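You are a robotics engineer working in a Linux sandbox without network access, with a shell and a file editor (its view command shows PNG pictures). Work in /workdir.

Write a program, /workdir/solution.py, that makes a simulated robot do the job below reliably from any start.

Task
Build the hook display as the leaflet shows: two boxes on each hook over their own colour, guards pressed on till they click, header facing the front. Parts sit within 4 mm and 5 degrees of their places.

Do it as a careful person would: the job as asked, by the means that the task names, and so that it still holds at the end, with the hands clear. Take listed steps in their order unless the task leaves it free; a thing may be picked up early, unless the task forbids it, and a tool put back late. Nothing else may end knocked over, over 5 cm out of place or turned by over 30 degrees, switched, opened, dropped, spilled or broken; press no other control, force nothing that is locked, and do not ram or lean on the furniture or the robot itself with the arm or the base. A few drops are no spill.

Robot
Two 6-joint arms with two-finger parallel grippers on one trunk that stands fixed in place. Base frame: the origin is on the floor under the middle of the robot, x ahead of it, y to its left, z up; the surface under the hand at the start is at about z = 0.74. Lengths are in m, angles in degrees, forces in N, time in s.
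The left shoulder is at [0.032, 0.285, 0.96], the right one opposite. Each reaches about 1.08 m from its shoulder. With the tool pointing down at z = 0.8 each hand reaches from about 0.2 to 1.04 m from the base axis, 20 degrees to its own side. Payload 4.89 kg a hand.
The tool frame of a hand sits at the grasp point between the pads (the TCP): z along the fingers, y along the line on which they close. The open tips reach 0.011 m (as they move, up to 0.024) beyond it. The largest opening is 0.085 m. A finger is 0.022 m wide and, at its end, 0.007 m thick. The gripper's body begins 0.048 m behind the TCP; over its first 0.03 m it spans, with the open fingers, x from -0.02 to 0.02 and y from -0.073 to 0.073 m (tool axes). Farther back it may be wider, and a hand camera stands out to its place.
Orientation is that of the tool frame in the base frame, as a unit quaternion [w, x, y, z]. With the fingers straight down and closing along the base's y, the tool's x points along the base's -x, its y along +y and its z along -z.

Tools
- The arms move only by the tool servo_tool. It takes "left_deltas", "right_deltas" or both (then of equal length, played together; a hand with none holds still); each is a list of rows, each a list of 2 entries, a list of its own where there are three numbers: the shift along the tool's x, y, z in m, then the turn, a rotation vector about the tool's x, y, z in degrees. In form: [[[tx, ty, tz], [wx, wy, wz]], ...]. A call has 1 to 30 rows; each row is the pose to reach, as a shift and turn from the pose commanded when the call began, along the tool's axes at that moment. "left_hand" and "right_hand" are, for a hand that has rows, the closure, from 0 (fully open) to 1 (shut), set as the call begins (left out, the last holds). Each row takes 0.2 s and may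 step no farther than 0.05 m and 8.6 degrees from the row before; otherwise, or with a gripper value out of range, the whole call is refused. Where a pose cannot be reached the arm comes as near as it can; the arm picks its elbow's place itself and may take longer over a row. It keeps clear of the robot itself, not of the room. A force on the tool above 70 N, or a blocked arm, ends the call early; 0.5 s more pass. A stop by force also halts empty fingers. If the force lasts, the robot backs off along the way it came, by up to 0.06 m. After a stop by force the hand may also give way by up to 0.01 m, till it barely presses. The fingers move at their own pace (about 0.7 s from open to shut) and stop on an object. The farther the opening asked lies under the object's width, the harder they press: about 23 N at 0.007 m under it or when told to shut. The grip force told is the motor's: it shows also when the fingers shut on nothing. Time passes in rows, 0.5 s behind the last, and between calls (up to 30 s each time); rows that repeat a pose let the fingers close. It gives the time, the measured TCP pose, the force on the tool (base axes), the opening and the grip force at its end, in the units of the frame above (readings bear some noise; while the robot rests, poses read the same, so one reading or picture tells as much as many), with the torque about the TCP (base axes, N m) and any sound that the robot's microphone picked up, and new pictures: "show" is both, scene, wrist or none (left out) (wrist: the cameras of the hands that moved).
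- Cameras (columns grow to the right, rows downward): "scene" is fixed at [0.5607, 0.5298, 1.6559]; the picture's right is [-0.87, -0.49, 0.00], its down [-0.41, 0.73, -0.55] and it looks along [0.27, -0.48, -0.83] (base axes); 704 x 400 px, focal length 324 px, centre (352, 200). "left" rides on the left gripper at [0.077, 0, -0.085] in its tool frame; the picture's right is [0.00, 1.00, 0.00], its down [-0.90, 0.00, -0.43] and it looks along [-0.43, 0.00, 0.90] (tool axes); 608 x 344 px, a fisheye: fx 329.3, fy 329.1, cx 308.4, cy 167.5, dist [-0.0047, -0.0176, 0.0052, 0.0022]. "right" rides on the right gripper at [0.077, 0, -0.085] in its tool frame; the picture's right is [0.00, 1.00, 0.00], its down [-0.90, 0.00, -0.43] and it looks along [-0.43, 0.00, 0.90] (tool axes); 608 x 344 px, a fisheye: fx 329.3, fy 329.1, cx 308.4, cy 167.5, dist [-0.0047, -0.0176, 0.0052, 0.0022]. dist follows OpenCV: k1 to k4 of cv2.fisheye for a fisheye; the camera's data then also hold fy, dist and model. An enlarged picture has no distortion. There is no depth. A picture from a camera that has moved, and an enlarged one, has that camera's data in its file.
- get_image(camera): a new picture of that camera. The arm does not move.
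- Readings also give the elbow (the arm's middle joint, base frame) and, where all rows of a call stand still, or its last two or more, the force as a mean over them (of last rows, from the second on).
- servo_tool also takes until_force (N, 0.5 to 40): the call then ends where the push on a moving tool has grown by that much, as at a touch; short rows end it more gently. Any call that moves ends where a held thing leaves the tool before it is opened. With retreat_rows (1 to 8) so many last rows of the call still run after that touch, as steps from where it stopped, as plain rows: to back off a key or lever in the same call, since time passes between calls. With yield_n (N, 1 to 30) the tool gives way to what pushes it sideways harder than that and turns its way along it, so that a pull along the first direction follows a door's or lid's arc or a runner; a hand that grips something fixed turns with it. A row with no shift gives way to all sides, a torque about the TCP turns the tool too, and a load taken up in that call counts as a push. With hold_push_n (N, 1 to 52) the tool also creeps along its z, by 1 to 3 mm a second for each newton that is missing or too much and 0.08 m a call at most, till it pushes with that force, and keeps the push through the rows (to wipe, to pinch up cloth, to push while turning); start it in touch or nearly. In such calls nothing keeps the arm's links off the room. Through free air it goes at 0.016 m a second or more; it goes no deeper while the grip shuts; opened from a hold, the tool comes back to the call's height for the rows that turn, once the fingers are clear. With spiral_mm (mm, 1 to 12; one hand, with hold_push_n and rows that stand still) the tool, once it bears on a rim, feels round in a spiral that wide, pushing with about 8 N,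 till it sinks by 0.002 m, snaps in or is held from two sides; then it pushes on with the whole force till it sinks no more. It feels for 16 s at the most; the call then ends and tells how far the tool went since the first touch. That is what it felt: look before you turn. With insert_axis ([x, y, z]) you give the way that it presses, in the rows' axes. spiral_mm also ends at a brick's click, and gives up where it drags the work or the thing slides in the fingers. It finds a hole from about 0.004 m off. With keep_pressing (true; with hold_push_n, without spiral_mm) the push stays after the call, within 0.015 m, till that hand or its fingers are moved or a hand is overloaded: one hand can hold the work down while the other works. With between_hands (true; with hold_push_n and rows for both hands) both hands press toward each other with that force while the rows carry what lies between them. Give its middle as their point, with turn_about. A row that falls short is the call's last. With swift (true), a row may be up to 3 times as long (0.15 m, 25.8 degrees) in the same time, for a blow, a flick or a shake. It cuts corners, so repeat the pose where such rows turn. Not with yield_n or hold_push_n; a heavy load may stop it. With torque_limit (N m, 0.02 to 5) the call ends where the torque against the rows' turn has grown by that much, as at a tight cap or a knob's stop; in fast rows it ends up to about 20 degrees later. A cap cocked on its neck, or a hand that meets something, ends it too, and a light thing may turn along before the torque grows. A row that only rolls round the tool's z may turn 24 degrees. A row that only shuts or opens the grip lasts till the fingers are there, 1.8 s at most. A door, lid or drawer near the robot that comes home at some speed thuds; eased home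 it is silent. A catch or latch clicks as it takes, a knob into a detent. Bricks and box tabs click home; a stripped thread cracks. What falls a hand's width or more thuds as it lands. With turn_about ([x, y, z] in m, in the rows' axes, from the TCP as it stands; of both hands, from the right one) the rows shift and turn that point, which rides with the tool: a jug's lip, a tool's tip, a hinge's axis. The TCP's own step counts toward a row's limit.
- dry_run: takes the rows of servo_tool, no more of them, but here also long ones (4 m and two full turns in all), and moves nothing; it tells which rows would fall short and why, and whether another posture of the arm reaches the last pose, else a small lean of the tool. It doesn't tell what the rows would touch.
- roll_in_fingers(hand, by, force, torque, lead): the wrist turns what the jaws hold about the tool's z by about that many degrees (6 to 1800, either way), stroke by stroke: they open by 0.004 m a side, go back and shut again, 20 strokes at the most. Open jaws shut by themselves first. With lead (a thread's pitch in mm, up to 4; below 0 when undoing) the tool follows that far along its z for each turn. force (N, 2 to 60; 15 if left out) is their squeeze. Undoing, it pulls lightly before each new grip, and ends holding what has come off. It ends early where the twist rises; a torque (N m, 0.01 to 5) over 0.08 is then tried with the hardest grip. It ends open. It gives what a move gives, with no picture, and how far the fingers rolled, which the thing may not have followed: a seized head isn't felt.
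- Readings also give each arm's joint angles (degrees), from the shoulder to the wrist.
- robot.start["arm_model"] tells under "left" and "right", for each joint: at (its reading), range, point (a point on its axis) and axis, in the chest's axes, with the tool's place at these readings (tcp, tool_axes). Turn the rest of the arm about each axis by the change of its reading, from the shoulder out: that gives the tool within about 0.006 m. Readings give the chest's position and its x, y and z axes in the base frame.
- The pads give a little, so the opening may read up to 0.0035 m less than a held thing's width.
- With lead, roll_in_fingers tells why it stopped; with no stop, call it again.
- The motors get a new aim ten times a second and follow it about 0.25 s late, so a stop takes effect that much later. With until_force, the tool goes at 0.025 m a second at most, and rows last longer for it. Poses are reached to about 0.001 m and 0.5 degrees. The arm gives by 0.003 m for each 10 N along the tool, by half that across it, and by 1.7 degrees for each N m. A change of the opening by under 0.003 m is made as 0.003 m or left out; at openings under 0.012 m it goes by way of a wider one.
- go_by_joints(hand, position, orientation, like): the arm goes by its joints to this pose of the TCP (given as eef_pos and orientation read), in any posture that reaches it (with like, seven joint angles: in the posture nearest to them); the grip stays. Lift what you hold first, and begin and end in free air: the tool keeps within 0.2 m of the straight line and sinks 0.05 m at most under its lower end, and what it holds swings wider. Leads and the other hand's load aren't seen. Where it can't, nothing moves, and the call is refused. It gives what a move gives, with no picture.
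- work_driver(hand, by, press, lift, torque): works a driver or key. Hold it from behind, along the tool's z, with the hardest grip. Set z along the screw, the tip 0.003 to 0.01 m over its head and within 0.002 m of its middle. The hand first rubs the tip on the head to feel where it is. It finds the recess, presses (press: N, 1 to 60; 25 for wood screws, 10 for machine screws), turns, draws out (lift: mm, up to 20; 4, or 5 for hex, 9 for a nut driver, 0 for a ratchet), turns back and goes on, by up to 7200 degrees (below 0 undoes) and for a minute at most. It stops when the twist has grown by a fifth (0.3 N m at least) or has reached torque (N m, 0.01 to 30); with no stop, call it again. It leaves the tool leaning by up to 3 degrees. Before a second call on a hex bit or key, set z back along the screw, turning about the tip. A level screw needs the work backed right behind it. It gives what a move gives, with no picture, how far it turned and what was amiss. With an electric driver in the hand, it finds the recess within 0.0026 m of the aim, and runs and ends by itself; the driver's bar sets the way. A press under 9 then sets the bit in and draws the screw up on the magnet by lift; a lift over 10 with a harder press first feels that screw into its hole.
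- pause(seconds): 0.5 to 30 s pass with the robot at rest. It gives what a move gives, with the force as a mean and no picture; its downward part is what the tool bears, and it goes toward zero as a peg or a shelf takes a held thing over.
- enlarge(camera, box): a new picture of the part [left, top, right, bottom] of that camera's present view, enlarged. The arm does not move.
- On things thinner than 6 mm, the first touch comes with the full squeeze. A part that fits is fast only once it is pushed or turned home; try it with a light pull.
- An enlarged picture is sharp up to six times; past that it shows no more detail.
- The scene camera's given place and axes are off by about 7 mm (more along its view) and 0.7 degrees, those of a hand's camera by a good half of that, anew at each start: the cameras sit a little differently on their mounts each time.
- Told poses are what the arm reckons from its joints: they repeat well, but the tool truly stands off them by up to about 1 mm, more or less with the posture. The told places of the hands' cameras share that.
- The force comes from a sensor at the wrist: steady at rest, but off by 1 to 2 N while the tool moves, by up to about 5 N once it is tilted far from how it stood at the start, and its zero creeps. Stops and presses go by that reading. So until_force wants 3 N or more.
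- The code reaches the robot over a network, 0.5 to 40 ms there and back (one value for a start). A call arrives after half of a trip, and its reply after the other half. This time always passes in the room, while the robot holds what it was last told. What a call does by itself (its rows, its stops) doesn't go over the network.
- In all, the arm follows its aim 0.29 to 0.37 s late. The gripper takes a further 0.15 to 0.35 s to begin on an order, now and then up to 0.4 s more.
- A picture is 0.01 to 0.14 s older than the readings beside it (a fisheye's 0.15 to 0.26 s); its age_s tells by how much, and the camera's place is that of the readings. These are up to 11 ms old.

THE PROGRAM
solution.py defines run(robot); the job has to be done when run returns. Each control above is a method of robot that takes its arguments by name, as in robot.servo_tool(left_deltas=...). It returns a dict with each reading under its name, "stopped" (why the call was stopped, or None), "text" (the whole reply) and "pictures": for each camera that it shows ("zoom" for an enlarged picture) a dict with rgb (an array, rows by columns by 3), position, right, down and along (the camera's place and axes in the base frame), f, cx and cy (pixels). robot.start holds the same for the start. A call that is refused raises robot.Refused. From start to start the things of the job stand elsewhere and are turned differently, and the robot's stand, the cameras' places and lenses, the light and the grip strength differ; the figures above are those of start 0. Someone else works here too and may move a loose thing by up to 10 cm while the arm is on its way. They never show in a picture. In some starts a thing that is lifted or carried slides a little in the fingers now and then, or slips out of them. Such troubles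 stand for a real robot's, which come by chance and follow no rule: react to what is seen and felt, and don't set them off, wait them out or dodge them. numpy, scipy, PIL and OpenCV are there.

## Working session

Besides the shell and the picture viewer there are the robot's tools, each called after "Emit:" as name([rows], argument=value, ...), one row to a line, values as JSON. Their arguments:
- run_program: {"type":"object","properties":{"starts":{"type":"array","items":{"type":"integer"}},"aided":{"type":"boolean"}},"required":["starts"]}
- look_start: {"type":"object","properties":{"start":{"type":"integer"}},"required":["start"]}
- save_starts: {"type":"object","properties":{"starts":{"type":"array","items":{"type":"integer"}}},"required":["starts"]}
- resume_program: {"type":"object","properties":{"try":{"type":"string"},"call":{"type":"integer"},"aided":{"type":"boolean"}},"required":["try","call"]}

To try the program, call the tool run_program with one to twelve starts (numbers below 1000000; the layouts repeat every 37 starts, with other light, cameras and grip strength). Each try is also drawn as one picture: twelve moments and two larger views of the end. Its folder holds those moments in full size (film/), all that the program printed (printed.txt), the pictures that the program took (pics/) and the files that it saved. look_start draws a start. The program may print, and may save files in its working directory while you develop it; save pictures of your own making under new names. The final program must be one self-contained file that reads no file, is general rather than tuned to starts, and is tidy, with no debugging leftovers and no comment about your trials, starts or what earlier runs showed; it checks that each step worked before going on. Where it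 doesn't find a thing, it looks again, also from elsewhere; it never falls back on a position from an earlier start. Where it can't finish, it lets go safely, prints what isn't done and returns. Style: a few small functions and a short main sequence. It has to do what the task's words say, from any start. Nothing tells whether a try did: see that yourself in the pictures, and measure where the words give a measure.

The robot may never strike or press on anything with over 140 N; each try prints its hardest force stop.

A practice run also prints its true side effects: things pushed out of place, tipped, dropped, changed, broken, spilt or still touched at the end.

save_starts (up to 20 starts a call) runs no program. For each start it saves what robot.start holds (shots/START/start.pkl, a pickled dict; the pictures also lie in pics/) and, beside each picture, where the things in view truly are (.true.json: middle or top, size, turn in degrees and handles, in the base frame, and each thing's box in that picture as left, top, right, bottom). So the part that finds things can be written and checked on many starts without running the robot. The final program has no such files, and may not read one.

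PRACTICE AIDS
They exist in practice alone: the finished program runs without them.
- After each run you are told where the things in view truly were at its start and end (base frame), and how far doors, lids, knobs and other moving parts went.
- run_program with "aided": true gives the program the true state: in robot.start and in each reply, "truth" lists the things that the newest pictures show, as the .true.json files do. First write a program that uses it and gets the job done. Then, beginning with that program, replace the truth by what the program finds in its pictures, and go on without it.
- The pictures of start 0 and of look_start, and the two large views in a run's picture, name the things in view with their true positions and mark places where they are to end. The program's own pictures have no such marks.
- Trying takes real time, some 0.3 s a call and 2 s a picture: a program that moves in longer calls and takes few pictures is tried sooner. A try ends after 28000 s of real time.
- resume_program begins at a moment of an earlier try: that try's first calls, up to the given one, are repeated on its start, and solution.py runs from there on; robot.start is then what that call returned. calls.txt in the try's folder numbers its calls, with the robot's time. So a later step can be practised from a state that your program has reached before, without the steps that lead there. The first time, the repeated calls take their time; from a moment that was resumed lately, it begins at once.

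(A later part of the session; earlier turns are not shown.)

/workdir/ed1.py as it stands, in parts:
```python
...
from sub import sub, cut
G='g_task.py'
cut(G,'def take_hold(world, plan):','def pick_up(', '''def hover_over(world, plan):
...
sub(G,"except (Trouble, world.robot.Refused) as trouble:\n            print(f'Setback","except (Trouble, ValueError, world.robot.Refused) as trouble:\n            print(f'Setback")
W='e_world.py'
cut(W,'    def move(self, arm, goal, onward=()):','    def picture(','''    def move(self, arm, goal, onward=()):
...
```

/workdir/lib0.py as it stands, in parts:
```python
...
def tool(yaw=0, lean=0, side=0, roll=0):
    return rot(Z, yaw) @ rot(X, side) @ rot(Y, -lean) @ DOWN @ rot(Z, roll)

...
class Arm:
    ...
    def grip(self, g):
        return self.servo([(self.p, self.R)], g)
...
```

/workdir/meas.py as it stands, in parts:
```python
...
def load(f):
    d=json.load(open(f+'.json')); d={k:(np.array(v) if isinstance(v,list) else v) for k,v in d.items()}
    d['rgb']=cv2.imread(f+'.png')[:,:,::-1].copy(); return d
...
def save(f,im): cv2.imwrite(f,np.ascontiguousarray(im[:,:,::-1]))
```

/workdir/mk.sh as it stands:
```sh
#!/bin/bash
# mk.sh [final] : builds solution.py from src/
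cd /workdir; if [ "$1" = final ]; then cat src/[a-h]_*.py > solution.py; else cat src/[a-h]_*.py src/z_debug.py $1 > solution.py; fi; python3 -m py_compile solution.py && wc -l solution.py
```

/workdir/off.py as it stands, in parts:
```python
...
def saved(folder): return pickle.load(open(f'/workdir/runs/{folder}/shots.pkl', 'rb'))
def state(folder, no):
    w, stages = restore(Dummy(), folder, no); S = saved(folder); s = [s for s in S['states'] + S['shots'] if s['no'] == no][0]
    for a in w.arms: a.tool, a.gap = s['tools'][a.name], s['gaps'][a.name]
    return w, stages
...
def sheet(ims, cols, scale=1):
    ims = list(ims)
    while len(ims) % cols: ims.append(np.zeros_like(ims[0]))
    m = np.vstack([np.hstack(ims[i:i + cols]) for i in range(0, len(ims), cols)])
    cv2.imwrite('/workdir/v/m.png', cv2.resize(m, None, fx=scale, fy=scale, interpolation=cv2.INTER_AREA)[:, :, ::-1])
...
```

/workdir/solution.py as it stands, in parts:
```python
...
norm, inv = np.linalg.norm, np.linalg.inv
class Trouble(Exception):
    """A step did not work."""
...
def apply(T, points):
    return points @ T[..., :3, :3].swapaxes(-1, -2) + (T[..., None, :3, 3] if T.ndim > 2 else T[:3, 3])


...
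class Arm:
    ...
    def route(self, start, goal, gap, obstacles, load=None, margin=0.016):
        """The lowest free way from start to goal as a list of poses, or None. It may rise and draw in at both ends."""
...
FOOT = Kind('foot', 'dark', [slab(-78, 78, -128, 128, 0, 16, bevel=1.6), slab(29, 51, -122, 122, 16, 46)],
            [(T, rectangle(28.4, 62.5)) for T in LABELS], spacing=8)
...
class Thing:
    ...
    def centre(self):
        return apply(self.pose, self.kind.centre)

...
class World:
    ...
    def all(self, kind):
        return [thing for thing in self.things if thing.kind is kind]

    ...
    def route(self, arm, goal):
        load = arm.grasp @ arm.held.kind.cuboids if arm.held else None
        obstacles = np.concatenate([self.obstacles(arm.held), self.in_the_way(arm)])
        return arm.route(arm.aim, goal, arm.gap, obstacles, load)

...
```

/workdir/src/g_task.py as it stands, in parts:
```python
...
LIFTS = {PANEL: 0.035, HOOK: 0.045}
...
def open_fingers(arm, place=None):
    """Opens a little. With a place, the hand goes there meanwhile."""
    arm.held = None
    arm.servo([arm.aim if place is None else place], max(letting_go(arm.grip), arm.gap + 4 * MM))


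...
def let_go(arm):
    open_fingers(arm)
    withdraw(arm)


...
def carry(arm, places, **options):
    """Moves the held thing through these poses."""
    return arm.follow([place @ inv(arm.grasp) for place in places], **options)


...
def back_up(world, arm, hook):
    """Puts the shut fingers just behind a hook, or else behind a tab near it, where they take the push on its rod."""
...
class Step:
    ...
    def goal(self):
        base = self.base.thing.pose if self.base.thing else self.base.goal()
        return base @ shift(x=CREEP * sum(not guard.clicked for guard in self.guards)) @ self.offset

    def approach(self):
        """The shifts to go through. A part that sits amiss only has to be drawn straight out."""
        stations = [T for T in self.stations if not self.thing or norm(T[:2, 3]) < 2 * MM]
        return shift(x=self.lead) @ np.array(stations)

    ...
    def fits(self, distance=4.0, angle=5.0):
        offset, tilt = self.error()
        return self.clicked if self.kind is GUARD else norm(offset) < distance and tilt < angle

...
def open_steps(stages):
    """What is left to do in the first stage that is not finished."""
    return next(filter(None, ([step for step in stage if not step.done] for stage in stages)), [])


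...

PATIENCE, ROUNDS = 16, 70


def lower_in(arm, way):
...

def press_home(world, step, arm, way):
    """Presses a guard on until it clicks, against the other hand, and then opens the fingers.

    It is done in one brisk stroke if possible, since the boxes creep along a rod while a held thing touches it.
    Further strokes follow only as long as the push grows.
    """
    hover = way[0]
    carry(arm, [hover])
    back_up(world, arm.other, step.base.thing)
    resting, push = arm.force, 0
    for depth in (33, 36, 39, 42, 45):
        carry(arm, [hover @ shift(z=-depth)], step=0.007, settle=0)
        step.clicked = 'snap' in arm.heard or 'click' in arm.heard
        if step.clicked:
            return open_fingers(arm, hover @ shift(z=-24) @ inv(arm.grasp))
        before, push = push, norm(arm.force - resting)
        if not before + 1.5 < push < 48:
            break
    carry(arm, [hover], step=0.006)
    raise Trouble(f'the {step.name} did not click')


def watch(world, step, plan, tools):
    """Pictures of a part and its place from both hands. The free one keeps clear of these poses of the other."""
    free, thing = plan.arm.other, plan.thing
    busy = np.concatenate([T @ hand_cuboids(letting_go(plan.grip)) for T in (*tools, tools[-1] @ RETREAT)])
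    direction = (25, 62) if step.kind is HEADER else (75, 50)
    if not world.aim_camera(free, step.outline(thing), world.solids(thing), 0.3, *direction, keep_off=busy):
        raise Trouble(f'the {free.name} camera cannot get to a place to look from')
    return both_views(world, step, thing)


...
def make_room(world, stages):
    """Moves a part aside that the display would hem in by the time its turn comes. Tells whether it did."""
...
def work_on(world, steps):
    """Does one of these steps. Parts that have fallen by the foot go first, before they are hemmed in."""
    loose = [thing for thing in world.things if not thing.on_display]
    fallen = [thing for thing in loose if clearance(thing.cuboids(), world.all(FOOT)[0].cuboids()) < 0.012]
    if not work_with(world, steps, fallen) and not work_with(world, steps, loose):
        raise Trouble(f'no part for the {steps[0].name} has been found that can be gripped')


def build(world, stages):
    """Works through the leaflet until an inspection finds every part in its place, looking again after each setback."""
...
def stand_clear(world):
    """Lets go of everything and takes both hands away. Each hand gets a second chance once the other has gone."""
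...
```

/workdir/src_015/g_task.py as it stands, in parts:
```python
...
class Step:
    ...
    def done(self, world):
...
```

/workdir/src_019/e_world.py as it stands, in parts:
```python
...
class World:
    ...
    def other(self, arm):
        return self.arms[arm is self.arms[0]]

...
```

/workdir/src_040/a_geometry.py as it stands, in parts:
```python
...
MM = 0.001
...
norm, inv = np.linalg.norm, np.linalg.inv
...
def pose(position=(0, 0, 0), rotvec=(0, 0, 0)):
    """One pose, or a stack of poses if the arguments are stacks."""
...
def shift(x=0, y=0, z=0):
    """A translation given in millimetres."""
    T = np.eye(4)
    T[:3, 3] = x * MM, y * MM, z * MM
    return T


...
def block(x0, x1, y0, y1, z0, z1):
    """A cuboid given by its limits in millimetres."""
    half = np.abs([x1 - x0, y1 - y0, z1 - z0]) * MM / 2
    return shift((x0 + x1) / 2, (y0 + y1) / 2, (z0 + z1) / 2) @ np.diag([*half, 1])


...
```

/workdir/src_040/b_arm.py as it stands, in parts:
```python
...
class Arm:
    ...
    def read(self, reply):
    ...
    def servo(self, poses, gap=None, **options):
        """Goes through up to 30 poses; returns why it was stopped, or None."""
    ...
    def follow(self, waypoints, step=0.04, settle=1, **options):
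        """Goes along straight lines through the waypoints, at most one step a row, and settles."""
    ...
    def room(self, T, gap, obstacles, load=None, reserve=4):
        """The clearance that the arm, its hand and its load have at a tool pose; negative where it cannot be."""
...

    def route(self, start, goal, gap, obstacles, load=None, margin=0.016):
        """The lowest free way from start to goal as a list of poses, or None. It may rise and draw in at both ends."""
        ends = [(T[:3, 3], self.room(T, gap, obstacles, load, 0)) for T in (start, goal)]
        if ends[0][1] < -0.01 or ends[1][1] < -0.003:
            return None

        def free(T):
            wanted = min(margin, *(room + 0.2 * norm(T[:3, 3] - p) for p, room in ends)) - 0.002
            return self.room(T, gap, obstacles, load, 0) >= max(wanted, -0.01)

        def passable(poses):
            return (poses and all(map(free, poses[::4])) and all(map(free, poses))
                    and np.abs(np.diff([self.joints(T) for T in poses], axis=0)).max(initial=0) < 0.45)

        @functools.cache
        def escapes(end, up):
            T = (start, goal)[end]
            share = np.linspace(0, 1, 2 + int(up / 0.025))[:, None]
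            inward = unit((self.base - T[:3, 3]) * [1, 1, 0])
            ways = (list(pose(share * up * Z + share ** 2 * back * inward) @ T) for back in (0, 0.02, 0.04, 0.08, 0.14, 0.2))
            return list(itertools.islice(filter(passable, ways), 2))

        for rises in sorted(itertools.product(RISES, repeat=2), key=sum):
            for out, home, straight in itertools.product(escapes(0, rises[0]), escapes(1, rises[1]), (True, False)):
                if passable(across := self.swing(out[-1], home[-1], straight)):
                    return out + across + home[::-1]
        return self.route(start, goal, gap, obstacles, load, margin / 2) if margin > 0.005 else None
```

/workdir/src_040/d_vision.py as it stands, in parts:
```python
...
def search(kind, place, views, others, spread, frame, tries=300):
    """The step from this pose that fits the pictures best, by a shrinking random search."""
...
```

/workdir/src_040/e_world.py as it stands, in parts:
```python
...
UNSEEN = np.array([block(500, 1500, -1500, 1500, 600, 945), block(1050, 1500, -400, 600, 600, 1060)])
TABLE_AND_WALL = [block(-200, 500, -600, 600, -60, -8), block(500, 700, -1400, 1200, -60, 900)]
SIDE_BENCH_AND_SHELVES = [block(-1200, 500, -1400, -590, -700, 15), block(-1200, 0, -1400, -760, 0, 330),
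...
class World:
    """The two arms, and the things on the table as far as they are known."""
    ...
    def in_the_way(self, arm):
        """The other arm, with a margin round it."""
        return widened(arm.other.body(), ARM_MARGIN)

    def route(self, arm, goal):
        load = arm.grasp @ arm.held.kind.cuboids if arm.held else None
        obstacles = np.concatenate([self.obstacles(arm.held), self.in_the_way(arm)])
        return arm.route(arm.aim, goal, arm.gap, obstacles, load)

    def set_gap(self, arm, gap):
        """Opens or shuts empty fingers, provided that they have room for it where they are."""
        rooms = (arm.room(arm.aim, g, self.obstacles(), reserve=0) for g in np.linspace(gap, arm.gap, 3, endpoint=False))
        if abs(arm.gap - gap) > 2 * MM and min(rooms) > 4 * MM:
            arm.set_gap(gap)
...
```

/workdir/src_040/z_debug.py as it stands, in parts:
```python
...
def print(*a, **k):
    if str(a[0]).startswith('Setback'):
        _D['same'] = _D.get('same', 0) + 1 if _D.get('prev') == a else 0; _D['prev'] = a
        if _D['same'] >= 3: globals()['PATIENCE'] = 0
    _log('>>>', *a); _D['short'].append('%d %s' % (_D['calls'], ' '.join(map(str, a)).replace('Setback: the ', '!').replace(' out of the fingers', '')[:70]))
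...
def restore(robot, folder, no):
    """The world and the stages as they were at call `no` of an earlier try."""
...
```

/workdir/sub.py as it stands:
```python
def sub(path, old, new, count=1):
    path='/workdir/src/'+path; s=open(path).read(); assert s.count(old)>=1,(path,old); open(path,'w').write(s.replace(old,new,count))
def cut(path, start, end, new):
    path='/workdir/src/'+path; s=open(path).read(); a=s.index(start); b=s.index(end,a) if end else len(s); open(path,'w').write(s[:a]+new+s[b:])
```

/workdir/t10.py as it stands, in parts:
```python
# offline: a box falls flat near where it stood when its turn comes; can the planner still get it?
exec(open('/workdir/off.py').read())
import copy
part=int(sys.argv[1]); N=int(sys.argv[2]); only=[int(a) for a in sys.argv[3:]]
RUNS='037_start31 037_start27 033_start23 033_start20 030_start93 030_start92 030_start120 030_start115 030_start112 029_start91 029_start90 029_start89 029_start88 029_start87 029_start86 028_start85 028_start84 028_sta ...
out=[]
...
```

View /workdir/v/g.png

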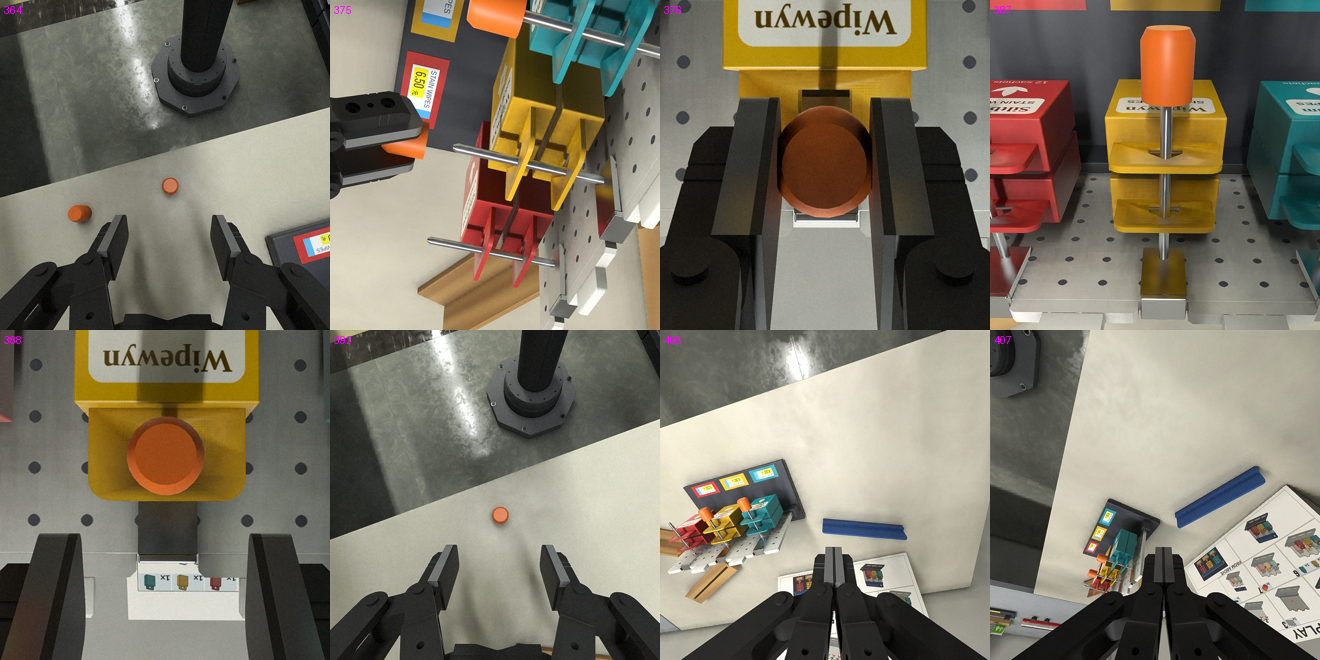

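```bash
cd /workdir && python3 - <<'E'
import glob,json,numpy as np
from PIL import Image, ImageDraw
for R in ('runs/044_start111007/','runs/036_start31/'):
    calls=[l.split() for l in open(R+'calls.txt')]
    fs=sorted(glob.glob(R+'pics/*_zoom.png'),key=lambda f:int(f.split('/')[-1].split('_')[0]))
    en=[i for i,c in enumerate(calls) if c[3]=='enlarge']
    print(R,len(fs),len(en))
    foot={'runs/044_start111007/':0.795,'runs/036_start31/':0.845}[R]
    for k,(f,i) in enumerate(zip(fs,en)):
        j=json.load(open(f[:-3]+'json')); p=j['position']
        if abs(p[0]-(foot-0.198))<0.015 and 0.84<p[2]<0.93 and k+1<len(en):
            print('  ',f.split('/')[-1],p,'call',i+1,[round(float(calls[n+1][1])-float(calls[n][1]),1) for n in range(i,en[k+1]-1)])
E
grep -h -A22 "PICK guard" runs/037_start31/log.txt | grep -E " at |heard|backstop|refit guard" | cut -c1-140 | head -24
```

```text
runs/044_start111007/ 125 125
   152_zoom.png [0.6076, 0.0256, 0.8886] call 125 []
   173_zoom.png [0.607, -0.0508, 0.8886] call 144 []
   194_zoom.png [0.6074, -0.1254, 0.891] call 163 []
   214_zoom.png [0.6067, 0.0254, 0.8885] call 181 []
   235_zoom.png [0.6063, -0.0497, 0.8882] call 200 []
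   255_zoom.png [0.6045, -0.1268, 0.8674] call 219 []
   279_zoom.png [0.5946, 0.0393, 0.8752] call 241 [1.6, 4.4, 1.2, 2.6, 1.0, 1.6, 0.9, 0.8, 0.8, 0.8, 2.5, 2.0, 2.1, 4.4]
   407_zoom.png [0.6027, 0.0348, 0.8654] call 362 [1.6, 4.3, 1.2, 2.7, 1.0, 1.6, 1.4, 2.0, 1.3, 2.0]
   434_zoom.png [0.6005, -0.0293, 0.8726] call 388 [1.5, 4.4, 1.2, 2.6, 1.1, 1.6, 1.4, 2.0, 1.2, 2.1]
runs/036_start31/ 207 207
   238_zoom.png [0.6561, -0.181, 0.8869] call 204 []
   278_zoom.png [0.6537, -0.1015, 0.8884] call 241 []
   297_zoom.png [0.6531, -0.1806, 0.8452] call 259 []
   320_zoom.png [0.647, -0.0108, 0.8745] call 281 [1.6, 4.2, 1.3, 2.6, 1.1, 1.7, 0.8, 0.8, 2.3, 1.5, 2.0, 3.9]
   487_zoom.png [0.6523, -0.0038, 0.8763] call 440 [1.6, 4.3, 1.3, 2.6, 1.1, 1.6, 0.9, 0.8, 1.5, 2.1, 1.2, 2.1]
   516_zoom.png [0.6498, -0.0833, 0.8772] call 468 [1.6, 4.6, 1.3, 2.6, 1.1, 1.6, 1.5, 2.1, 1.2, 2.1]
   543_zoom.png [0.6479, -0.1569, 0.8615] call 494 [1.7, 4.0, 1.2, 2.7, 1.0, 1.7, 0.9, 0.8, 2.3, 1.2, 2.0, 4.1]
   660_zoom.png [0.6543, -0.1965, 0.8872] call 607 [1.7, 4.2, 1.2, 2.9, 1.1, 1.6, 1.5, 2.1, 1.2, 2.1]
   672_zoom.png [0.6417, -0.2359, 0.8937] call 619 [5.2, 1.9]
287 593s    refit guard [287] q 0.90 ok [ 0.5 -0.  -0. ] [-0.1 -0.   0.1] E [ 0.9 -0.  -0. ] tilt 0
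298 613s    refit guard [297, 298] q 0.71 ok [-1.9 -0.7  0.2] [-0.1 -1.1  0.1] E [ 0.  -1.2  0.4] tilt 92
299 614s      at [0.2 0.3 0.1] [0.3 1.  3.1] [786.9 -24.6 882. ]
303 624s    backstop left 10 [-0.8  0.2  1.4]
304 625s    heard:  snap
304 625s      at [-5.   0.6  1.3] [-17.5  -1.2   4.6] [814.7 -24.  884. ]
310 633s    refit guard [309, 310] q 0.77 ok [-0.2  0.9 -0.2] [-0.1 -0.2 -0.1] E [ 0.5  0.4 -0.2] tilt 92
313 643s    refit guard [313] q 0.76 ok [ 0.3  0.4 -0. ] [ 0.1  0.  -0. ] E [ 0.7  0.4 -0. ] tilt 0
324 662s    refit guard [323, 324] q 0.47 ok [-2.5 -0.3 -0.7] [-0.   0.2  0. ] E [-1.2 -0.9  0.3] tilt 90
325 664s      at [ 0.2 -0.  -0.4] [0.  0.5 3.3] [ 786.6 -100.1  883.5]
329 673s    backstop left 60 [-1.8  0.9  1.7]
330 675s    heard:  snap
330 675s      at [-5.4  0.3  0.4] [-17.2  -0.5   4.7] [814.  -99.7 884.6]
336 682s    refit guard [335, 336] q 0.88 ok [-0.3 -0.1 -1.6] [ 0.1 -0.1 -0.1] E [ 0.3 -0.9 -0.4] tilt 92
339 688s    refit guard [339] q 0.74 ok [ 0.4  0.  -0. ] [ 0.1 -0.  -0. ] E [ 0.7 -0.4 -0. ] tilt 0
350 707s    refit guard [349, 350] q 0.47 ok [-2.1 -0.4 -0.8] [-0.2 -0.   0.1] E [-0.5 -0.8 -0.1] tilt 91
351 709s      at [ 1.2  0.2 -1.7] [ 0.2 -0.1  3.1] [ 788.  -176.6  881.9]
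355 718s    backstop left 112 [-2.7 -0.1  3. ]
356 720s    heard:  snap
356 720s      at [-5.4  0.4  0.2] [-17.3  -1.3   3.8] [ 814.4 -176.2  884.2]
362 726s    refit guard [361, 362] q 0.90 ok [-0.4  0.1 -1.4] [-0.1 -0.4 -0.6] E [-0.9 -0.1 -0.4] tilt 92
377 756s      at [0.3 0.5 7.3] [-1.  -0.6  3. ] [886.2 -99.8 935.4]
```

```bash
cd /workdir && python3 - <<'E'
import glob,json,numpy as np
from PIL import Image, ImageDraw
items=[('044_start111007',n) for n in (278,279,406,407)]+[('036_start31',n) for n in (319,320,542,543)]
W=380; sheet=Image.new('RGB',(W*4,W*2))
for i,(R,n) in enumerate(items):
    im=Image.open('runs/%s/pics/%03d_zoom.png'%(R,n)).convert('RGB'); im.thumbnail((W,W))
    ImageDraw.Draw(im).text((4,4),R[4:]+' '+str(n),fill=(255,0,255)); sheet.paste(im,((i%4)*W,(i//4)*W))
sheet.save('v/g.png')
E
```

```text
(no output)
```

View /workdir/v/g.png

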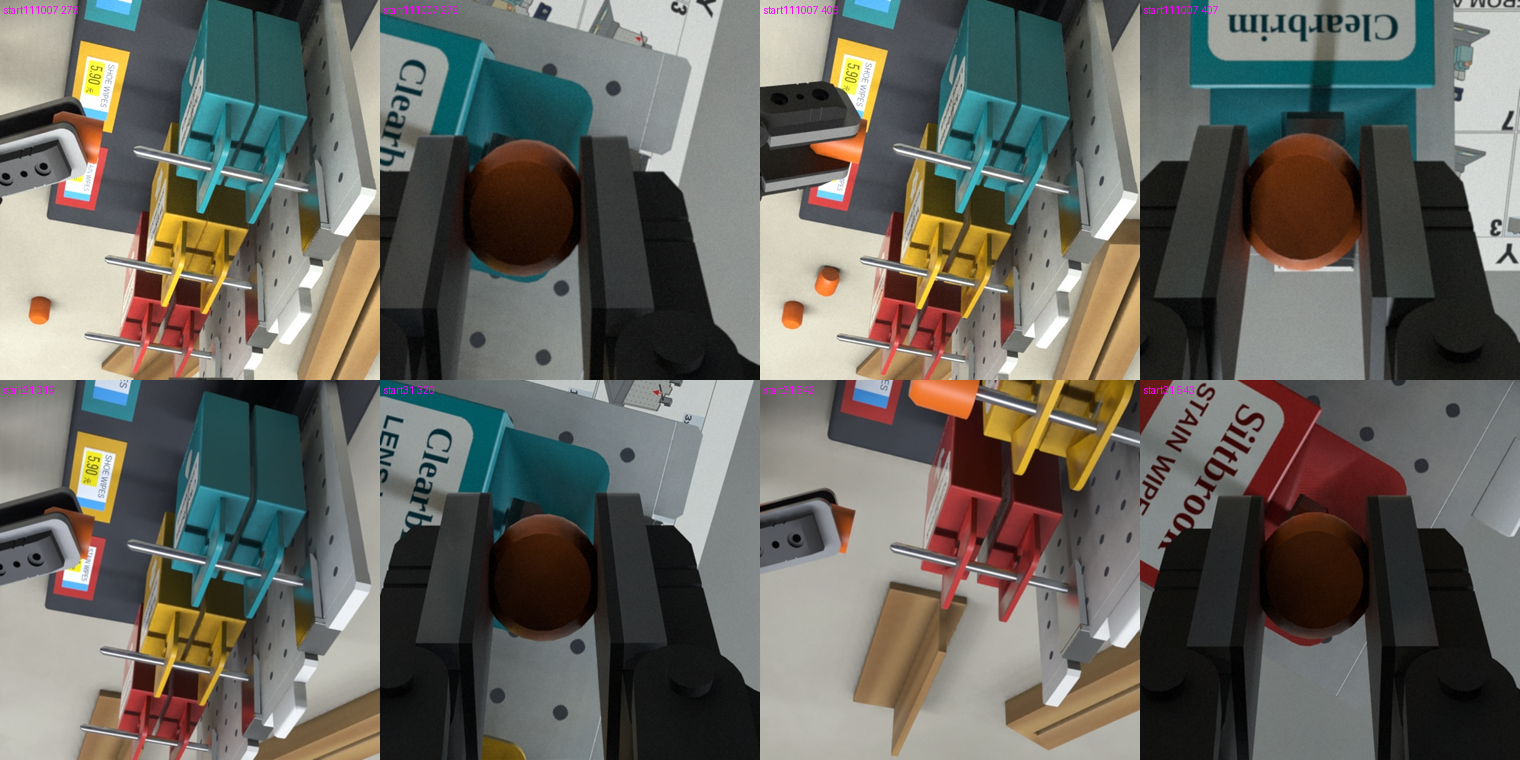

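```bash
cd /workdir && cat > t11.py <<'E'
import glob,pickle,re,numpy as np
rows=[]
for f in sorted(glob.glob('/workdir/runs/0[234]*/log.txt')):
    L=open(f).read().split('\n')
    try: S={s['no']:s for s in pickle.load(open(f[:-7]+'shots.pkl','rb'))['shots']}
    except Exception: continue
    for i,l in enumerate(L):
        if 'backstop' in l:
            r=[x for x in L[max(0,i-5):i] if 'refit guard' in x]
            if not r: continue
            m=re.search(r'refit guard \[(\d+), (\d+)\] q ([\d.]+)',r[-1]); e=re.search(r'E \[([^\]]*)\]',r[-1])
            if not m or int(m[2]) not in S: continue
            s=S[int(m[2])]; a=[n for n in s['arms'] if s['arms'][n]['held'] is not None][0]
            roll=np.degrees(np.arcsin(abs(s['tools'][a][2,1]))); at=[]
            for x in L[i+1:i+9]:
                if ' at ' in x: at.append([float(v) for g in re.findall(r'\[([^\]]*)\]',x)[:2] for v in g.split()])
                if 'open' in x: break
            E=[float(v) for v in e[1].split()] if e else [np.nan]*3
            rows.append([roll,float(m[3]),*np.abs(E),len(at),*np.abs(at[0][3:]),s['tools'][a][2,0]])
R=np.array(rows); np.set_printoptions(precision=2,suppress=True,linewidth=150)
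print('roll q |Ex Ey Ez| strokes |Fx Fy Fz| xz')
for a,b in ((0,8),(8,25),(25,50),(50,91)):
    X=R[(R[:,0]>=a)&(R[:,0]<b)]
    if len(X): print(a,b,len(X),'mean',np.nanmean(X,0),'\n      max',np.nanmax(X,0))
E
python3 t11.py
```

```text
Traceback (most recent call last):
  File "/workdir/t11.py", line 19, in <module>
    rows.append([roll,float(m[3]),*np.abs(E),len(at),*np.abs(at[0][3:]),s['tools'][a][2,0]])
                                                             ~~^^^
IndexError: list index out of range
```

```bash
cd /workdir && sed -i 's/^            E=\[float/            if not at or len(at[0])<6: continue\n            E=[float/' t11.py && python3 t11.py
```

```text
roll q |Ex Ey Ez| strokes |Fx Fy Fz| xz
0 8 28 mean [ 0.32  0.66  0.62  0.68  0.53  1.46 13.57  2.42  2.75 -0.78] 
      max [ 3.39  0.82  2.    1.6   1.4   4.   27.6   6.9   8.2  -0.29]
8 25 6 mean [14.86  0.72  0.28  0.73  0.48  1.   17.82  2.38  3.5  -0.28] 
      max [15.29  0.85  0.9   1.2   0.7   1.   21.9   4.5   6.1   0.28]
25 50 2 mean [30.03  0.65  0.8   0.5   0.2   1.   19.45  4.2   3.55 -0.18] 
      max [30.34  0.67  1.4   0.7   0.3   1.   20.1   5.    4.5   0.27]
50 91 66 mean [70.34  0.52  0.59  0.56  0.5   1.58 12.97  1.99  2.49 -0.3 ] 
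      max [75.31  0.69  7.6   1.7   2.6   5.   21.8   9.5   7.5  -0.2 ]
```

```bash
cd /workdir && cat > ovmiss.py <<'E'

def run(robot):
    robot.start = dict(robot.start, pictures={n: robot.get_image(camera=n)['pictures'][n] for n in ('left', 'right')})
    w = World(robot)
    arm = min(w.arms, key=lambda a: a.tool[0, 3]); P = builtins.print
    def truth():
        T = [t for c in ('scene', arm.name) for t in robot.get_image(camera=c).get('truth') or []]
        g = min((t for t in T if t['name'] == 'tip guard'), key=lambda t: norm(np.array(t['centre']) - arm.tool[:3, 3]))
        h = max((t for t in T if t['name'] == 'display hook'), key=lambda t: t['centre'][1])
        f = [t['centre'] for t in T if t['name'] == 'display foot'][:1]
        return g, h, f
    g, h, f = truth(); P(arm.name, arm.tool[:3, 3] * 1e3, 'gap', arm.gap, g, h, f)
    start, f0, o0 = arm.aim.copy(), arm.force, arm.other.force
    def profile(base, depths):
        for d in depths:
            arm.servo([shift(x=d) @ base]); g, h, f = truth()
            P(d, 'F', arm.force - f0, 'back', arm.other.force - o0, 'g', g['centre'], g['yaw'], g['tilt'], 'h', h['centre'], f, arm.heard[:12])
            if 'snap' in arm.heard or norm(arm.force - f0) > 22: break
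    profile(start, (8, 12, 15, 18, 21, 24, 27, 30))
    arm.follow([start], step=0.006)
    g, h, f = truth(); fix = pose([0, h['centre'][1] - g['centre'][1], 0.8835 - g['centre'][2]]); P('fix', fix[:3, 3] * 1e3)
    arm.follow([fix @ start], step=0.006)
    profile(fix @ start, (8, 12, 15, 18, 20, 22, 24, 27, 30, 33, 36))
E
./mk.sh ovmiss.py
```

```text
2131 solution.py
```

Emit:
resume_program(try="044_start111007", call=246, aided=true)

```text
start 111007: the program ran to its end; ended at 496 s after 56 calls; force stops 0; side effects: hd hook0 is still touched; hd guard0 is still touched; picture: runs/045_start111007/film.png
truly, at the start (base frame, m): peg panel middle [0.999, -0.243, 0.835], turned -78.0 degrees; header sign middle [0.948, 0.165, 0.768], turned -67.0 degrees; display hook middle [0.829, -0.285, 0.779], turned -106.0 degrees; lens wipes box middle [0.665, 0.229, 0.787], turned -82.0 degrees; lens wipes box middle [0.864, 0.344, 0.787], turned 144.0 degrees; display hook middle [0.815, -0.333, 0.779], turned -106.0 degrees; shoe wipes box middle [0.784, 0.259, 0.787], turned 86.0 degrees; shoe wipes box middle [0.777, 0.16, 0.787], turned 37.0 degrees; display hook middle [0.801, -0.381, 0.779], turned -106.0 degrees; stain wipes box middle [0.641, 0.052, 0.787], turned -100.0 degrees; stain wipes box middle [0.825, 0.264, 0.787], turned -90.0 degrees; tip guard middle [0.746, -0.26, 0.75], turned -125.0 degrees; tip guard middle [0.636, -0.262, 0.75], turned -121.0 degrees; tip guard middle [0.723, -0.309, 0.75], turned -57.0 degrees; hook rest middle [0.842, -0.341, 0.768], turned -106.0 degrees; display foot middle [0.795, -0.05, 0.763], turned -90.0 degrees
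truly, at the end (base frame, m): peg panel middle [0.836, -0.05, 0.845], turned -90.0 degrees; header sign middle [0.948, 0.165, 0.768], turned -67.0 degrees; display hook middle [0.797, 0.026, 0.896], turned -90.0 degrees; lens wipes box middle [0.807, 0.025, 0.848], turned -90.0 degrees; lens wipes box middle [0.783, 0.026, 0.847], turned 90.0 degrees; display hook middle [0.797, -0.05, 0.896], turned -90.0 degrees; shoe wipes box middle [0.81, -0.05, 0.848], turned 90.0 degrees; shoe wipes box middle [0.788, -0.05, 0.847], turned 90.0 degrees; display hook middle [0.796, -0.125, 0.896], turned -90.0 degrees; stain wipes box middle [0.808, -0.125, 0.848], turned -90.0 degrees; stain wipes box middle [0.783, -0.125, 0.847], turned -90.0 degrees; tip guard middle [0.754, 0.026, 0.884], turned -94.0 degrees; tip guard middle [0.636, -0.262, 0.75], turned -121.0 degrees; tip guard middle [0.723, -0.309, 0.75], turned -57.0 degrees; display foot middle [0.795, -0.05, 0.763], turned -90.0 degrees; hook display leaflet middle [1.17, 0.143, 0.873], turned -92.0 degrees
right [706.9  20.2 883.6] gap 0.017 {'name': 'tip guard', 'centre': [0.726, 0.029, 0.882], 'size': [0.018, 0.018, 0.02], 'yaw': -90.0, 'tilt': 92, 'foot_top_z': [0.871, 0.893]} {'name': 'display hook', 'centre': [0.795, 0.026, 0.895], 'size': [0.02, 0.039, 0.091], 'yaw': -90.0, 'tilt': 92, 'foot_top_z': [0.875, 0.916]} [[0.795, -0.05, 0.763]]
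8 F [-0.3 -0.1 -0.4] back [ 0.3  0.  -0.4] g [0.734, 0.029, 0.881] -90.0 92 h [0.795, 0.026, 0.895] [[0.795, -0.05, 0.763]] 
12 F [-0.7  0.1 -0.5] back [ 0.2 -0.3 -0.2] g [0.738, 0.029, 0.882] -90.0 92 h [0.795, 0.026, 0.895] [[0.795, -0.05, 0.763]] 
15 F [-1.   0.2  0.1] back [ 0.1 -0.3 -0.2] g [0.74, 0.029, 0.881] -90.0 92 h [0.795, 0.026, 0.895] [[0.795, -0.05, 0.763]] 
18 F [-6.7  0.2 -0.3] back [ 3.5 -0.1 -0.3] g [0.742, 0.03, 0.882] -91.0 93 h [0.797, 0.026, 0.896] [[0.795, -0.05, 0.763]] 
21 F [-12.7  -0.1  -0.4] back [ 5.7 -0.8 -0.2] g [0.743, 0.03, 0.882] -91.0 93 h [0.798, 0.026, 0.896] [[0.795, -0.05, 0.763]] 
24 F [-17.7  -0.5  -0.4] back [ 7.1 -0.4 -0.1] g [0.743, 0.03, 0.882] -92.0 94 h [0.798, 0.026, 0.896] [[0.795, -0.05, 0.763]] 
27 F [-22.2   0.8  -0.5] back [10.1 -1.3 -0.1] g [0.744, 0.03, 0.882] -94.0 94 h [0.799, 0.026, 0.896] [[0.795, -0.05, 0.763]] 
fix [ 0.  -3.   1.5]
8 F [-0.1 -0.3 -0.3] back [ 0.9 -0.3 -0.1] g [0.733, 0.026, 0.883] -94.0 94 h [0.795, 0.026, 0.895] [[0.795, -0.05, 0.763]] 
12 F [-0.5  0.1 -0.4] back [ 0.8 -0.4 -0.1] g [0.737, 0.026, 0.883] -94.0 94 h [0.795, 0.026, 0.895] [[0.795, -0.05, 0.763]] 
15 F [-0.4  0.  -0.2] back [ 0.8 -0.7 -0.1] g [0.74, 0.026, 0.883] -94.0 94 h [0.795, 0.026, 0.895] [[0.795, -0.05, 0.763]] 
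18 F [-0.8 -0.1 -0.4] back [ 0.9 -0.2 -0.2] g [0.743, 0.027, 0.883] -94.0 94 h [0.796, 0.026, 0.895] [[0.795, -0.05, 0.763]] 
20 F [-1.   0.2 -0.5] back [ 0.7 -0.5  0. ] g [0.746, 0.026, 0.883] -94.0 94 h [0.795, 0.026, 0.896] [[0.795, -0.05, 0.763]] 
22 F [-1.   0.  -0.5] back [ 0.7 -0.3  0. ] g [0.747, 0.026, 0.883] -94.0 94 h [0.795, 0.025, 0.896] [[0.795, -0.05, 0.763]] 
24 F [-1.1  0.3 -0.3] back [ 1.1 -0.2  0.2] g [0.749, 0.026, 0.884] -94.0 94 h [0.796, 0.026, 0.896] [[0.795, -0.05, 0.763]] 
27 F [-3.8 -0.5  0. ] back [ 2.6 -0.3  0. ] g [0.752, 0.026, 0.883] -94.0 94 h [0.797, 0.025, 0.896] [[0.795, -0.05, 0.763]] 
30 F [-7.2 -1.2 -0.1] back [ 4.1  0.  -0.2] g [0.754, 0.026, 0.884] -94.0 94 h [0.797, 0.026, 0.896] [[0.795, -0.05, 0.763]]  snap
```

```bash
cd /workdir && cp final_044.py solution.py && grep -n "def press_home" src/*.py && grep -n "PATIENCE, ROUNDS" src/*.py && python3 - <<'E'
from sub import *
cut('g_task.py','def press_home(','def watch(','''def press_home(world, step, arm, way):
    """Presses a guard on until it clicks, against the other hand, and then opens the fingers.

    The first stroke only takes it over the rod's tip. If that needs a push, it has missed and is drawn back, still held.
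    The strokes are brisk, since the boxes creep along a rod while a held thing touches it, and go on while the push grows.
    """
    hover = way[0]
    carry(arm, [hover])
    back_up(world, arm.other, step.base.thing)
    resting, push = arm.force, -np.inf
    for depth in (OVER_THE_TIP, 33, 36, 39, 42, 45):
        carry(arm, [hover @ shift(z=-depth)], step=0.0075, settle=0)
        step.clicked = 'snap' in arm.heard or 'click' in arm.heard
        if step.clicked:
            return open_fingers(arm, hover @ shift(z=-24) @ inv(arm.grasp))
        before, push = push, norm(arm.force - resting)
        if not before + 1.5 < push < (6 if depth == OVER_THE_TIP else 48):
            break
    carry(arm, [hover], step=0.006)
    if depth > OVER_THE_TIP:
        raise Trouble(f'the {step.name} did not click')
    let_go(arm.other)


''')
sub('g_task.py','PATIENCE, ROUNDS = 16, 70\n','PATIENCE, ROUNDS = 16, 70\nOVER_THE_TIP = 21\n')
E
cat > t12.py <<'E'
# offline: how near to the table's front edge, and how high, do the carried parts go?
exec(open('/workdir/off.py').read())
RUNS='037_start31 037_start27 033_start23 033_start20 030_start93 030_start92 030_start120 030_start115 030_start112 029_start91 029_start90 029_start89 029_start88 029_start87 029_start86 028_start85 028_start84 028_start82 028_start81 025_start80 025_start79 025_start77 025_start76 025_start74'.split()
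def move_aside(w,plan,place): plan.thing.pose=place
def drag(w,thing,arm,T,pull): thing.pose=pose(pull)@thing.pose
class Chosen(Exception): pass
def put_in_place(w,step,plan): raise Chosen(step,plan)
rows=collections.defaultdict(list)
for f in RUNS[int(sys.argv[1])::2]:
    S=saved(f); w,st=state(f,S['states'][0]['no']); saved.cache_clear(); foot=w.all(FOOT)[0].pose[:3,3]
    for _ in range(30):
        steps=open_steps(st)
        if not steps: break
        try:
            if not make_room(w,st): work_on(w,steps)
            continue
        except Chosen as c: step,plan=c.args
        except Trouble: break
        th,arm=plan.thing,plan.arm; arm.other.tool=arm.other.home; arm.other.gap=0
        arm.held,arm.grasp,arm.gap=th,plan.grasp,plan.grip.width; arm.aim=pose(LIFTS.get(th.kind,0.02)*Z)@plan.take
        way=w.route(arm,step.goal()@step.approach()[0]@plan.twin@inv(plan.grasp)); arm.held=None
        if way:
            P=np.array([apply(T@plan.grasp,th.kind.centre) for T in way])-foot
            rows[th.kind.name.split()[-1]].append([(th.centre()-foot)[0],P[:,0].min(),P[:,0].min()-min(P[0,0],P[-1,0]),P[:,2].max(),len(way)/1e3])
        th.pose=step.goal()@plan.twin; th.on_display=True; step.thing=th; step.done=True
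for k,R in rows.items():
    R=np.array(R)*1e3; print(k,len(R),'[start x, least x, outward bulge, top z, rows] min',R.min(0),'median',np.median(R,0),'max',R.max(0),'beyond -190:',(R[:,1]<-190).sum())
E
(OMP_NUM_THREADS=1 python3 t12.py 0 > t9a.txt 2>&1 &) ; OMP_NUM_THREADS=1 python3 t12.py 1 > t9b.txt 2>&1; while pgrep -f "t12.py 0" >/dev/null; do sleep 3; done; cat t9a.txt t9b.txt
```

```text
src/g_task.py:342:def press_home(world, step, arm, way):
src/g_task.py:332:PATIENCE, ROUNDS = 16, 70
panel 12 [start x, least x, outward bulge, top z, rows] min [166.9  40.   -0.  175.5  13. ] median [201.8  40.    0.  175.5  16. ] max [225.1  40.    0.  175.5  18. ] beyond -190: 0
hook 36 [start x, least x, outward bulge, top z, rows] min [-27.5 -40.5 -19.4 188.5  12. ] median [  8.8 -39.3 -17.9 188.5  15. ] max [ 88.7 -20.8   0.  308.5  23. ] beyond -190: 0
box 72 [start x, least x, outward bulge, top z, rows] min [-164.6 -236.4 -169.8  111.7   10. ] median [ -38.  -130.8  -35.2  181.7   18. ] max [150.6 -65.9   0.  247.   38. ] beyond -190: 7
guard 36 [start x, least x, outward bulge, top z, rows] min [-169.2 -185.7 -118.8  145.    18. ] median [-111.6 -112.7    0.   145.    19. ] max [  7.8 -83.6   0.  265.   23. ] beyond -190: 0
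header 12 [start x, least x, outward bulge, top z, rows] min [-34.4 -78.3 -89.2 263.   14. ] median [ 12.2 -22.   -0.  303.   21. ] max [198.1  40.7   0.  353.   23. ] beyond -190: 0
panel 12 [start x, least x, outward bulge, top z, rows] min [134.5  40.   -0.  175.5  13. ] median [182.1  40.    0.  175.5  16.5] max [252.2  40.    0.  175.5  18. ] beyond -190: 0
hook 36 [start x, least x, outward bulge, top z, rows] min [-25.1 -40.3 -19.3 188.5  12. ] median [ 12.5 -39.  -18.  188.5  15. ] max [105.5 -20.9   0.  368.5  23. ] beyond -190: 0
box 72 [start x, least x, outward bulge, top z, rows] min [-167.1 -239.4 -172.8  111.7    9. ] median [ -26.8 -132.   -25.4  141.7   17.5] max [173.2 -66.    0.  301.7  29. ] beyond -190: 9
guard 36 [start x, least x, outward bulge, top z, rows] min [-170.4 -191.7 -124.7  145.    18. ] median [-115.5 -129.8    0.   145.    19. ] max [ 30.6 -83.9   0.  265.   32. ] beyond -190: 1
header 12 [start x, least x, outward bulge, top z, rows] min [ -74.6 -195.8 -236.5  263.    15. ] median [125.8   1.8  -0.  283.   22. ] max [196.9  40.7   0.  483.   55. ] beyond -190: 1
```

```bash
cd /workdir && python3 - <<'E'
from sub import *
sub('b_arm.py','''    def route(self, start, goal, gap, obstacles, load=None, margin=0.016):
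        """The lowest free way from start to goal as a list of poses, or None. It may rise and draw in at both ends."""
''','''    def route(self, start, goal, gap, obstacles, load=None, allowed=lambda T: True, margin=0.016):
        """The lowest free way from start to goal through allowed poses, or None. It may rise and draw in at both ends."""
''')
sub('b_arm.py','''            return self.room(T, gap, obstacles, load, 0) >= max(wanted, -0.01)
''','''            return allowed(T) and self.room(T, gap, obstacles, load, 0) >= max(wanted, -0.01)
''')
sub('b_arm.py','''        return self.route(start, goal, gap, obstacles, load, margin / 2) if margin > 0.005 else None
''','''        return self.route(start, goal, gap, obstacles, load, margin=margin / 2) if margin > 0.005 else None
''')
s=open('src/b_arm.py').read()
s=s.replace("def route(self, start, goal, gap, obstacles, load=None, allowed=lambda T: True, margin=0.016):","def route(self, start, goal, gap, obstacles, load=None, allowed=None, margin=0.016):")
s=s.replace('''"""The lowest free way from start to goal through allowed poses, or None. It may rise and draw in at both ends."""''','''"""The lowest free way from start to goal as a list of poses, or None. It may rise and draw in at both ends.

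        If there is none through the allowed poses, that wish is dropped first and then the margin is lessened.
        """''')
s=s.replace("return allowed(T) and self.room","return (not allowed or allowed(T)) and self.room")
s=s.replace("        return self.route(start, goal, gap, obstacles, load, margin=margin / 2) if margin > 0.005 else None\n",
"        if allowed:\n            return self.route(start, goal, gap, obstacles, load)\n        return self.route(start, goal, gap, obstacles, load, margin=margin / 2) if margin > 0.005 else None\n")
open('src/b_arm.py','w').write(s)
sub('e_world.py','''    def route(self, arm, goal):
        load = arm.grasp @ arm.held.kind.cuboids if arm.held else None
        obstacles = np.concatenate([self.obstacles(arm.held), self.in_the_way(arm)])
        return arm.route(arm.aim, goal, arm.gap, obstacles, load)
''','''    def route(self, arm, goal):
        """A free way for an arm, or None. What it holds is kept back from the table's front edge, if that can be done."""
        obstacles = np.concatenate([self.obstacles(arm.held), self.in_the_way(arm)])
        if not arm.held:
            return arm.route(arm.aim, goal, arm.gap, obstacles)
        load = arm.grasp @ arm.held.kind.cuboids
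        nearest = min(self.table[0, 3] + FRONT_EDGE + 0.06, *((T @ load)[0, 0, 3] - 0.008 for T in (arm.aim, goal)))
        return arm.route(arm.aim, goal, arm.gap, obstacles, load, lambda T: (T @ load)[0, 0, 3] > nearest)
''')
sub('e_world.py','TABLE_AND_WALL = [block(-200, 500,','FRONT_EDGE = -0.2\nTABLE_AND_WALL = [block(FRONT_EDGE / MM, 500,')
E
grep -n "\.route(" src/*.py | cut -c1-140
(OMP_NUM_THREADS=1 python3 t12.py 0 > t9a.txt 2>&1 &) ; time OMP_NUM_THREADS=1 python3 t12.py 1 > t9b.txt 2>&1; while pgrep -f "t12.py 0" >/dev/null; do sleep 3; done; cat t9a.txt t9b.txt | sed 's/\[start.*rows\]//'
```

```text
src/b_arm.py:226:            return self.route(start, goal, gap, obstacles, load)
src/b_arm.py:227:        return self.route(start, goal, gap, obstacles, load, margin=margin / 2) if margin > 0.005 else None
src/e_world.py:60:            return arm.route(arm.aim, goal, arm.gap, obstacles)
src/e_world.py:63:        return arm.route(arm.aim, goal, arm.gap, obstacles, load, lambda T: (T @ load)[0, 0, 3] > nearest)
src/e_world.py:76:        way = clear and self.route(arm, goal)
src/e_world.py:79:            way = self.route(arm, goal)
src/e_world.py:92:            if way := self.route(arm, arm.home):
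src/e_world.py:123:            if way := self.route(arm, T):
panel 12  min [166.9  40.   -0.  175.5  13. ] median [201.8  40.    0.  175.5  16. ] max [225.1  40.    0.  175.5  18. ] beyond -190: 0
hook 36  min [-27.5 -40.5 -19.4 188.5  12. ] median [  8.8 -39.3 -17.9 188.5  15. ] max [ 88.7 -20.8   0.  308.5  23. ] beyond -190: 0
box 72  min [-164.6 -164.6  -65.2  111.7   10. ] median [ -38.  -123.8  -25.4  181.7   18. ] max [150.6 -65.9   0.  317.   39. ] beyond -190: 0
guard 36  min [-169.2 -169.2  -19.1  145.    18. ] median [-111.6 -111.6    0.   145.    19. ] max [  7.8 -83.6   0.  210.   27. ] beyond -190: 0
header 12  min [-34.4 -78.3 -89.2 263.   14. ] median [ 12.2 -22.   -0.  303.   21. ] max [198.1  40.7   0.  353.   23. ] beyond -190: 0
panel 12  min [134.5  40.   -0.  175.5  13. ] median [182.1  40.    0.  175.5  16.5] max [252.2  40.    0.  175.5  18. ] beyond -190: 0
hook 36  min [-25.1 -40.3 -19.3 188.5  12. ] median [ 12.5 -39.  -18.  188.5  15. ] max [105.5 -20.9   0.  368.5  23. ] beyond -190: 0
box 72  min [-167.1 -167.1  -68.9  111.7    9. ] median [ -26.8 -106.3  -17.2  141.7   17. ] max [173.2 -66.    0.  317.   36. ] beyond -190: 0
guard 36  min [-170.4 -170.4  -69.7  145.    18. ] median [-115.5 -119.1    0.   145.    19. ] max [ 30.6 -83.9   0.  265.   32. ] beyond -190: 0
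header 12  min [ -74.6 -195.8 -236.5  263.    15. ] median [125.8   1.8  -0.  283.   22. ] max [196.9  40.7   0.  483.   55. ] beyond -190: 1
real	2m45.910s
user	2m40.732s
sys	0m0.067s
```

```bash
cd /workdir && python3 - <<'E'
import pickle
S=pickle.load(open('/workdir/runs/037_start31/shots.pkl','rb'))
print([(s['no'],s['tag'],sum(d for _,d,_ in s['steps'])) for s in S['states']])
no=[s['no'] for s in S['states'] if sum(d for _,d,_ in s['steps'])==10 and s['tag']=='work'][0]
open('/workdir/ovguard.py','w').write('''
_ph = press_home; _n = collections.Counter()
def press_home(world, step, arm, way):
    _n[step.name] += 1
    off = {'guard over teal': shift(y=4.2), 'guard over red': shift(z=-4.5)}.get(step.name) if _n[step.name] == 1 else None
    return _ph(world, step, arm, way if off is None else [off @ T for T in way])
def _run(robot):
    world, stages = restore(robot, '037_start31', %d)
    build(world, stages)
    undone = [step.name for stage in stages for step in stage if not (step.done and step.fits())]
    stand_clear(world)
    print('Not done: ' + ', '.join(undone) if undone else 'The display is built.')
'''%no); print(no)
E
./mk.sh ovguard.py
```

```text
[(35, 'work', 0), (55, 'work', np.int64(1)), (75, 'work', np.int64(2)), (94, 'work', np.int64(3)), (113, 'work', np.int64(4)), (132, 'work', np.int64(5)), (152, 'recover', np.int64(5)), (169, 'inspect', np.int64(5)), (189, 'work', np.int64(5)), (209, 'work', np.int64(6)), (229, 'work', np.int64(7)), (247, 'work', np.int64(8)), (265, 'work', np.int64(9)), (283, 'work', np.int64(10)), (310, 'work', np.int64(11)), (336, 'work', np.int64(12)), (362, 'work', np.int64(13)), (403, 'recover', np.int64(13)), (424, 'inspect', np.int64(13)), (444, 'work', np.int64(12)), (459, 'work', np.int64(13)), (463, 'recover',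 np.int64(13)), (480, 'inspect', np.int64(13)), (500, 'work', np.int64(13)), (524, 'inspect', np.int64(14))]
283
2133 solution.py
```

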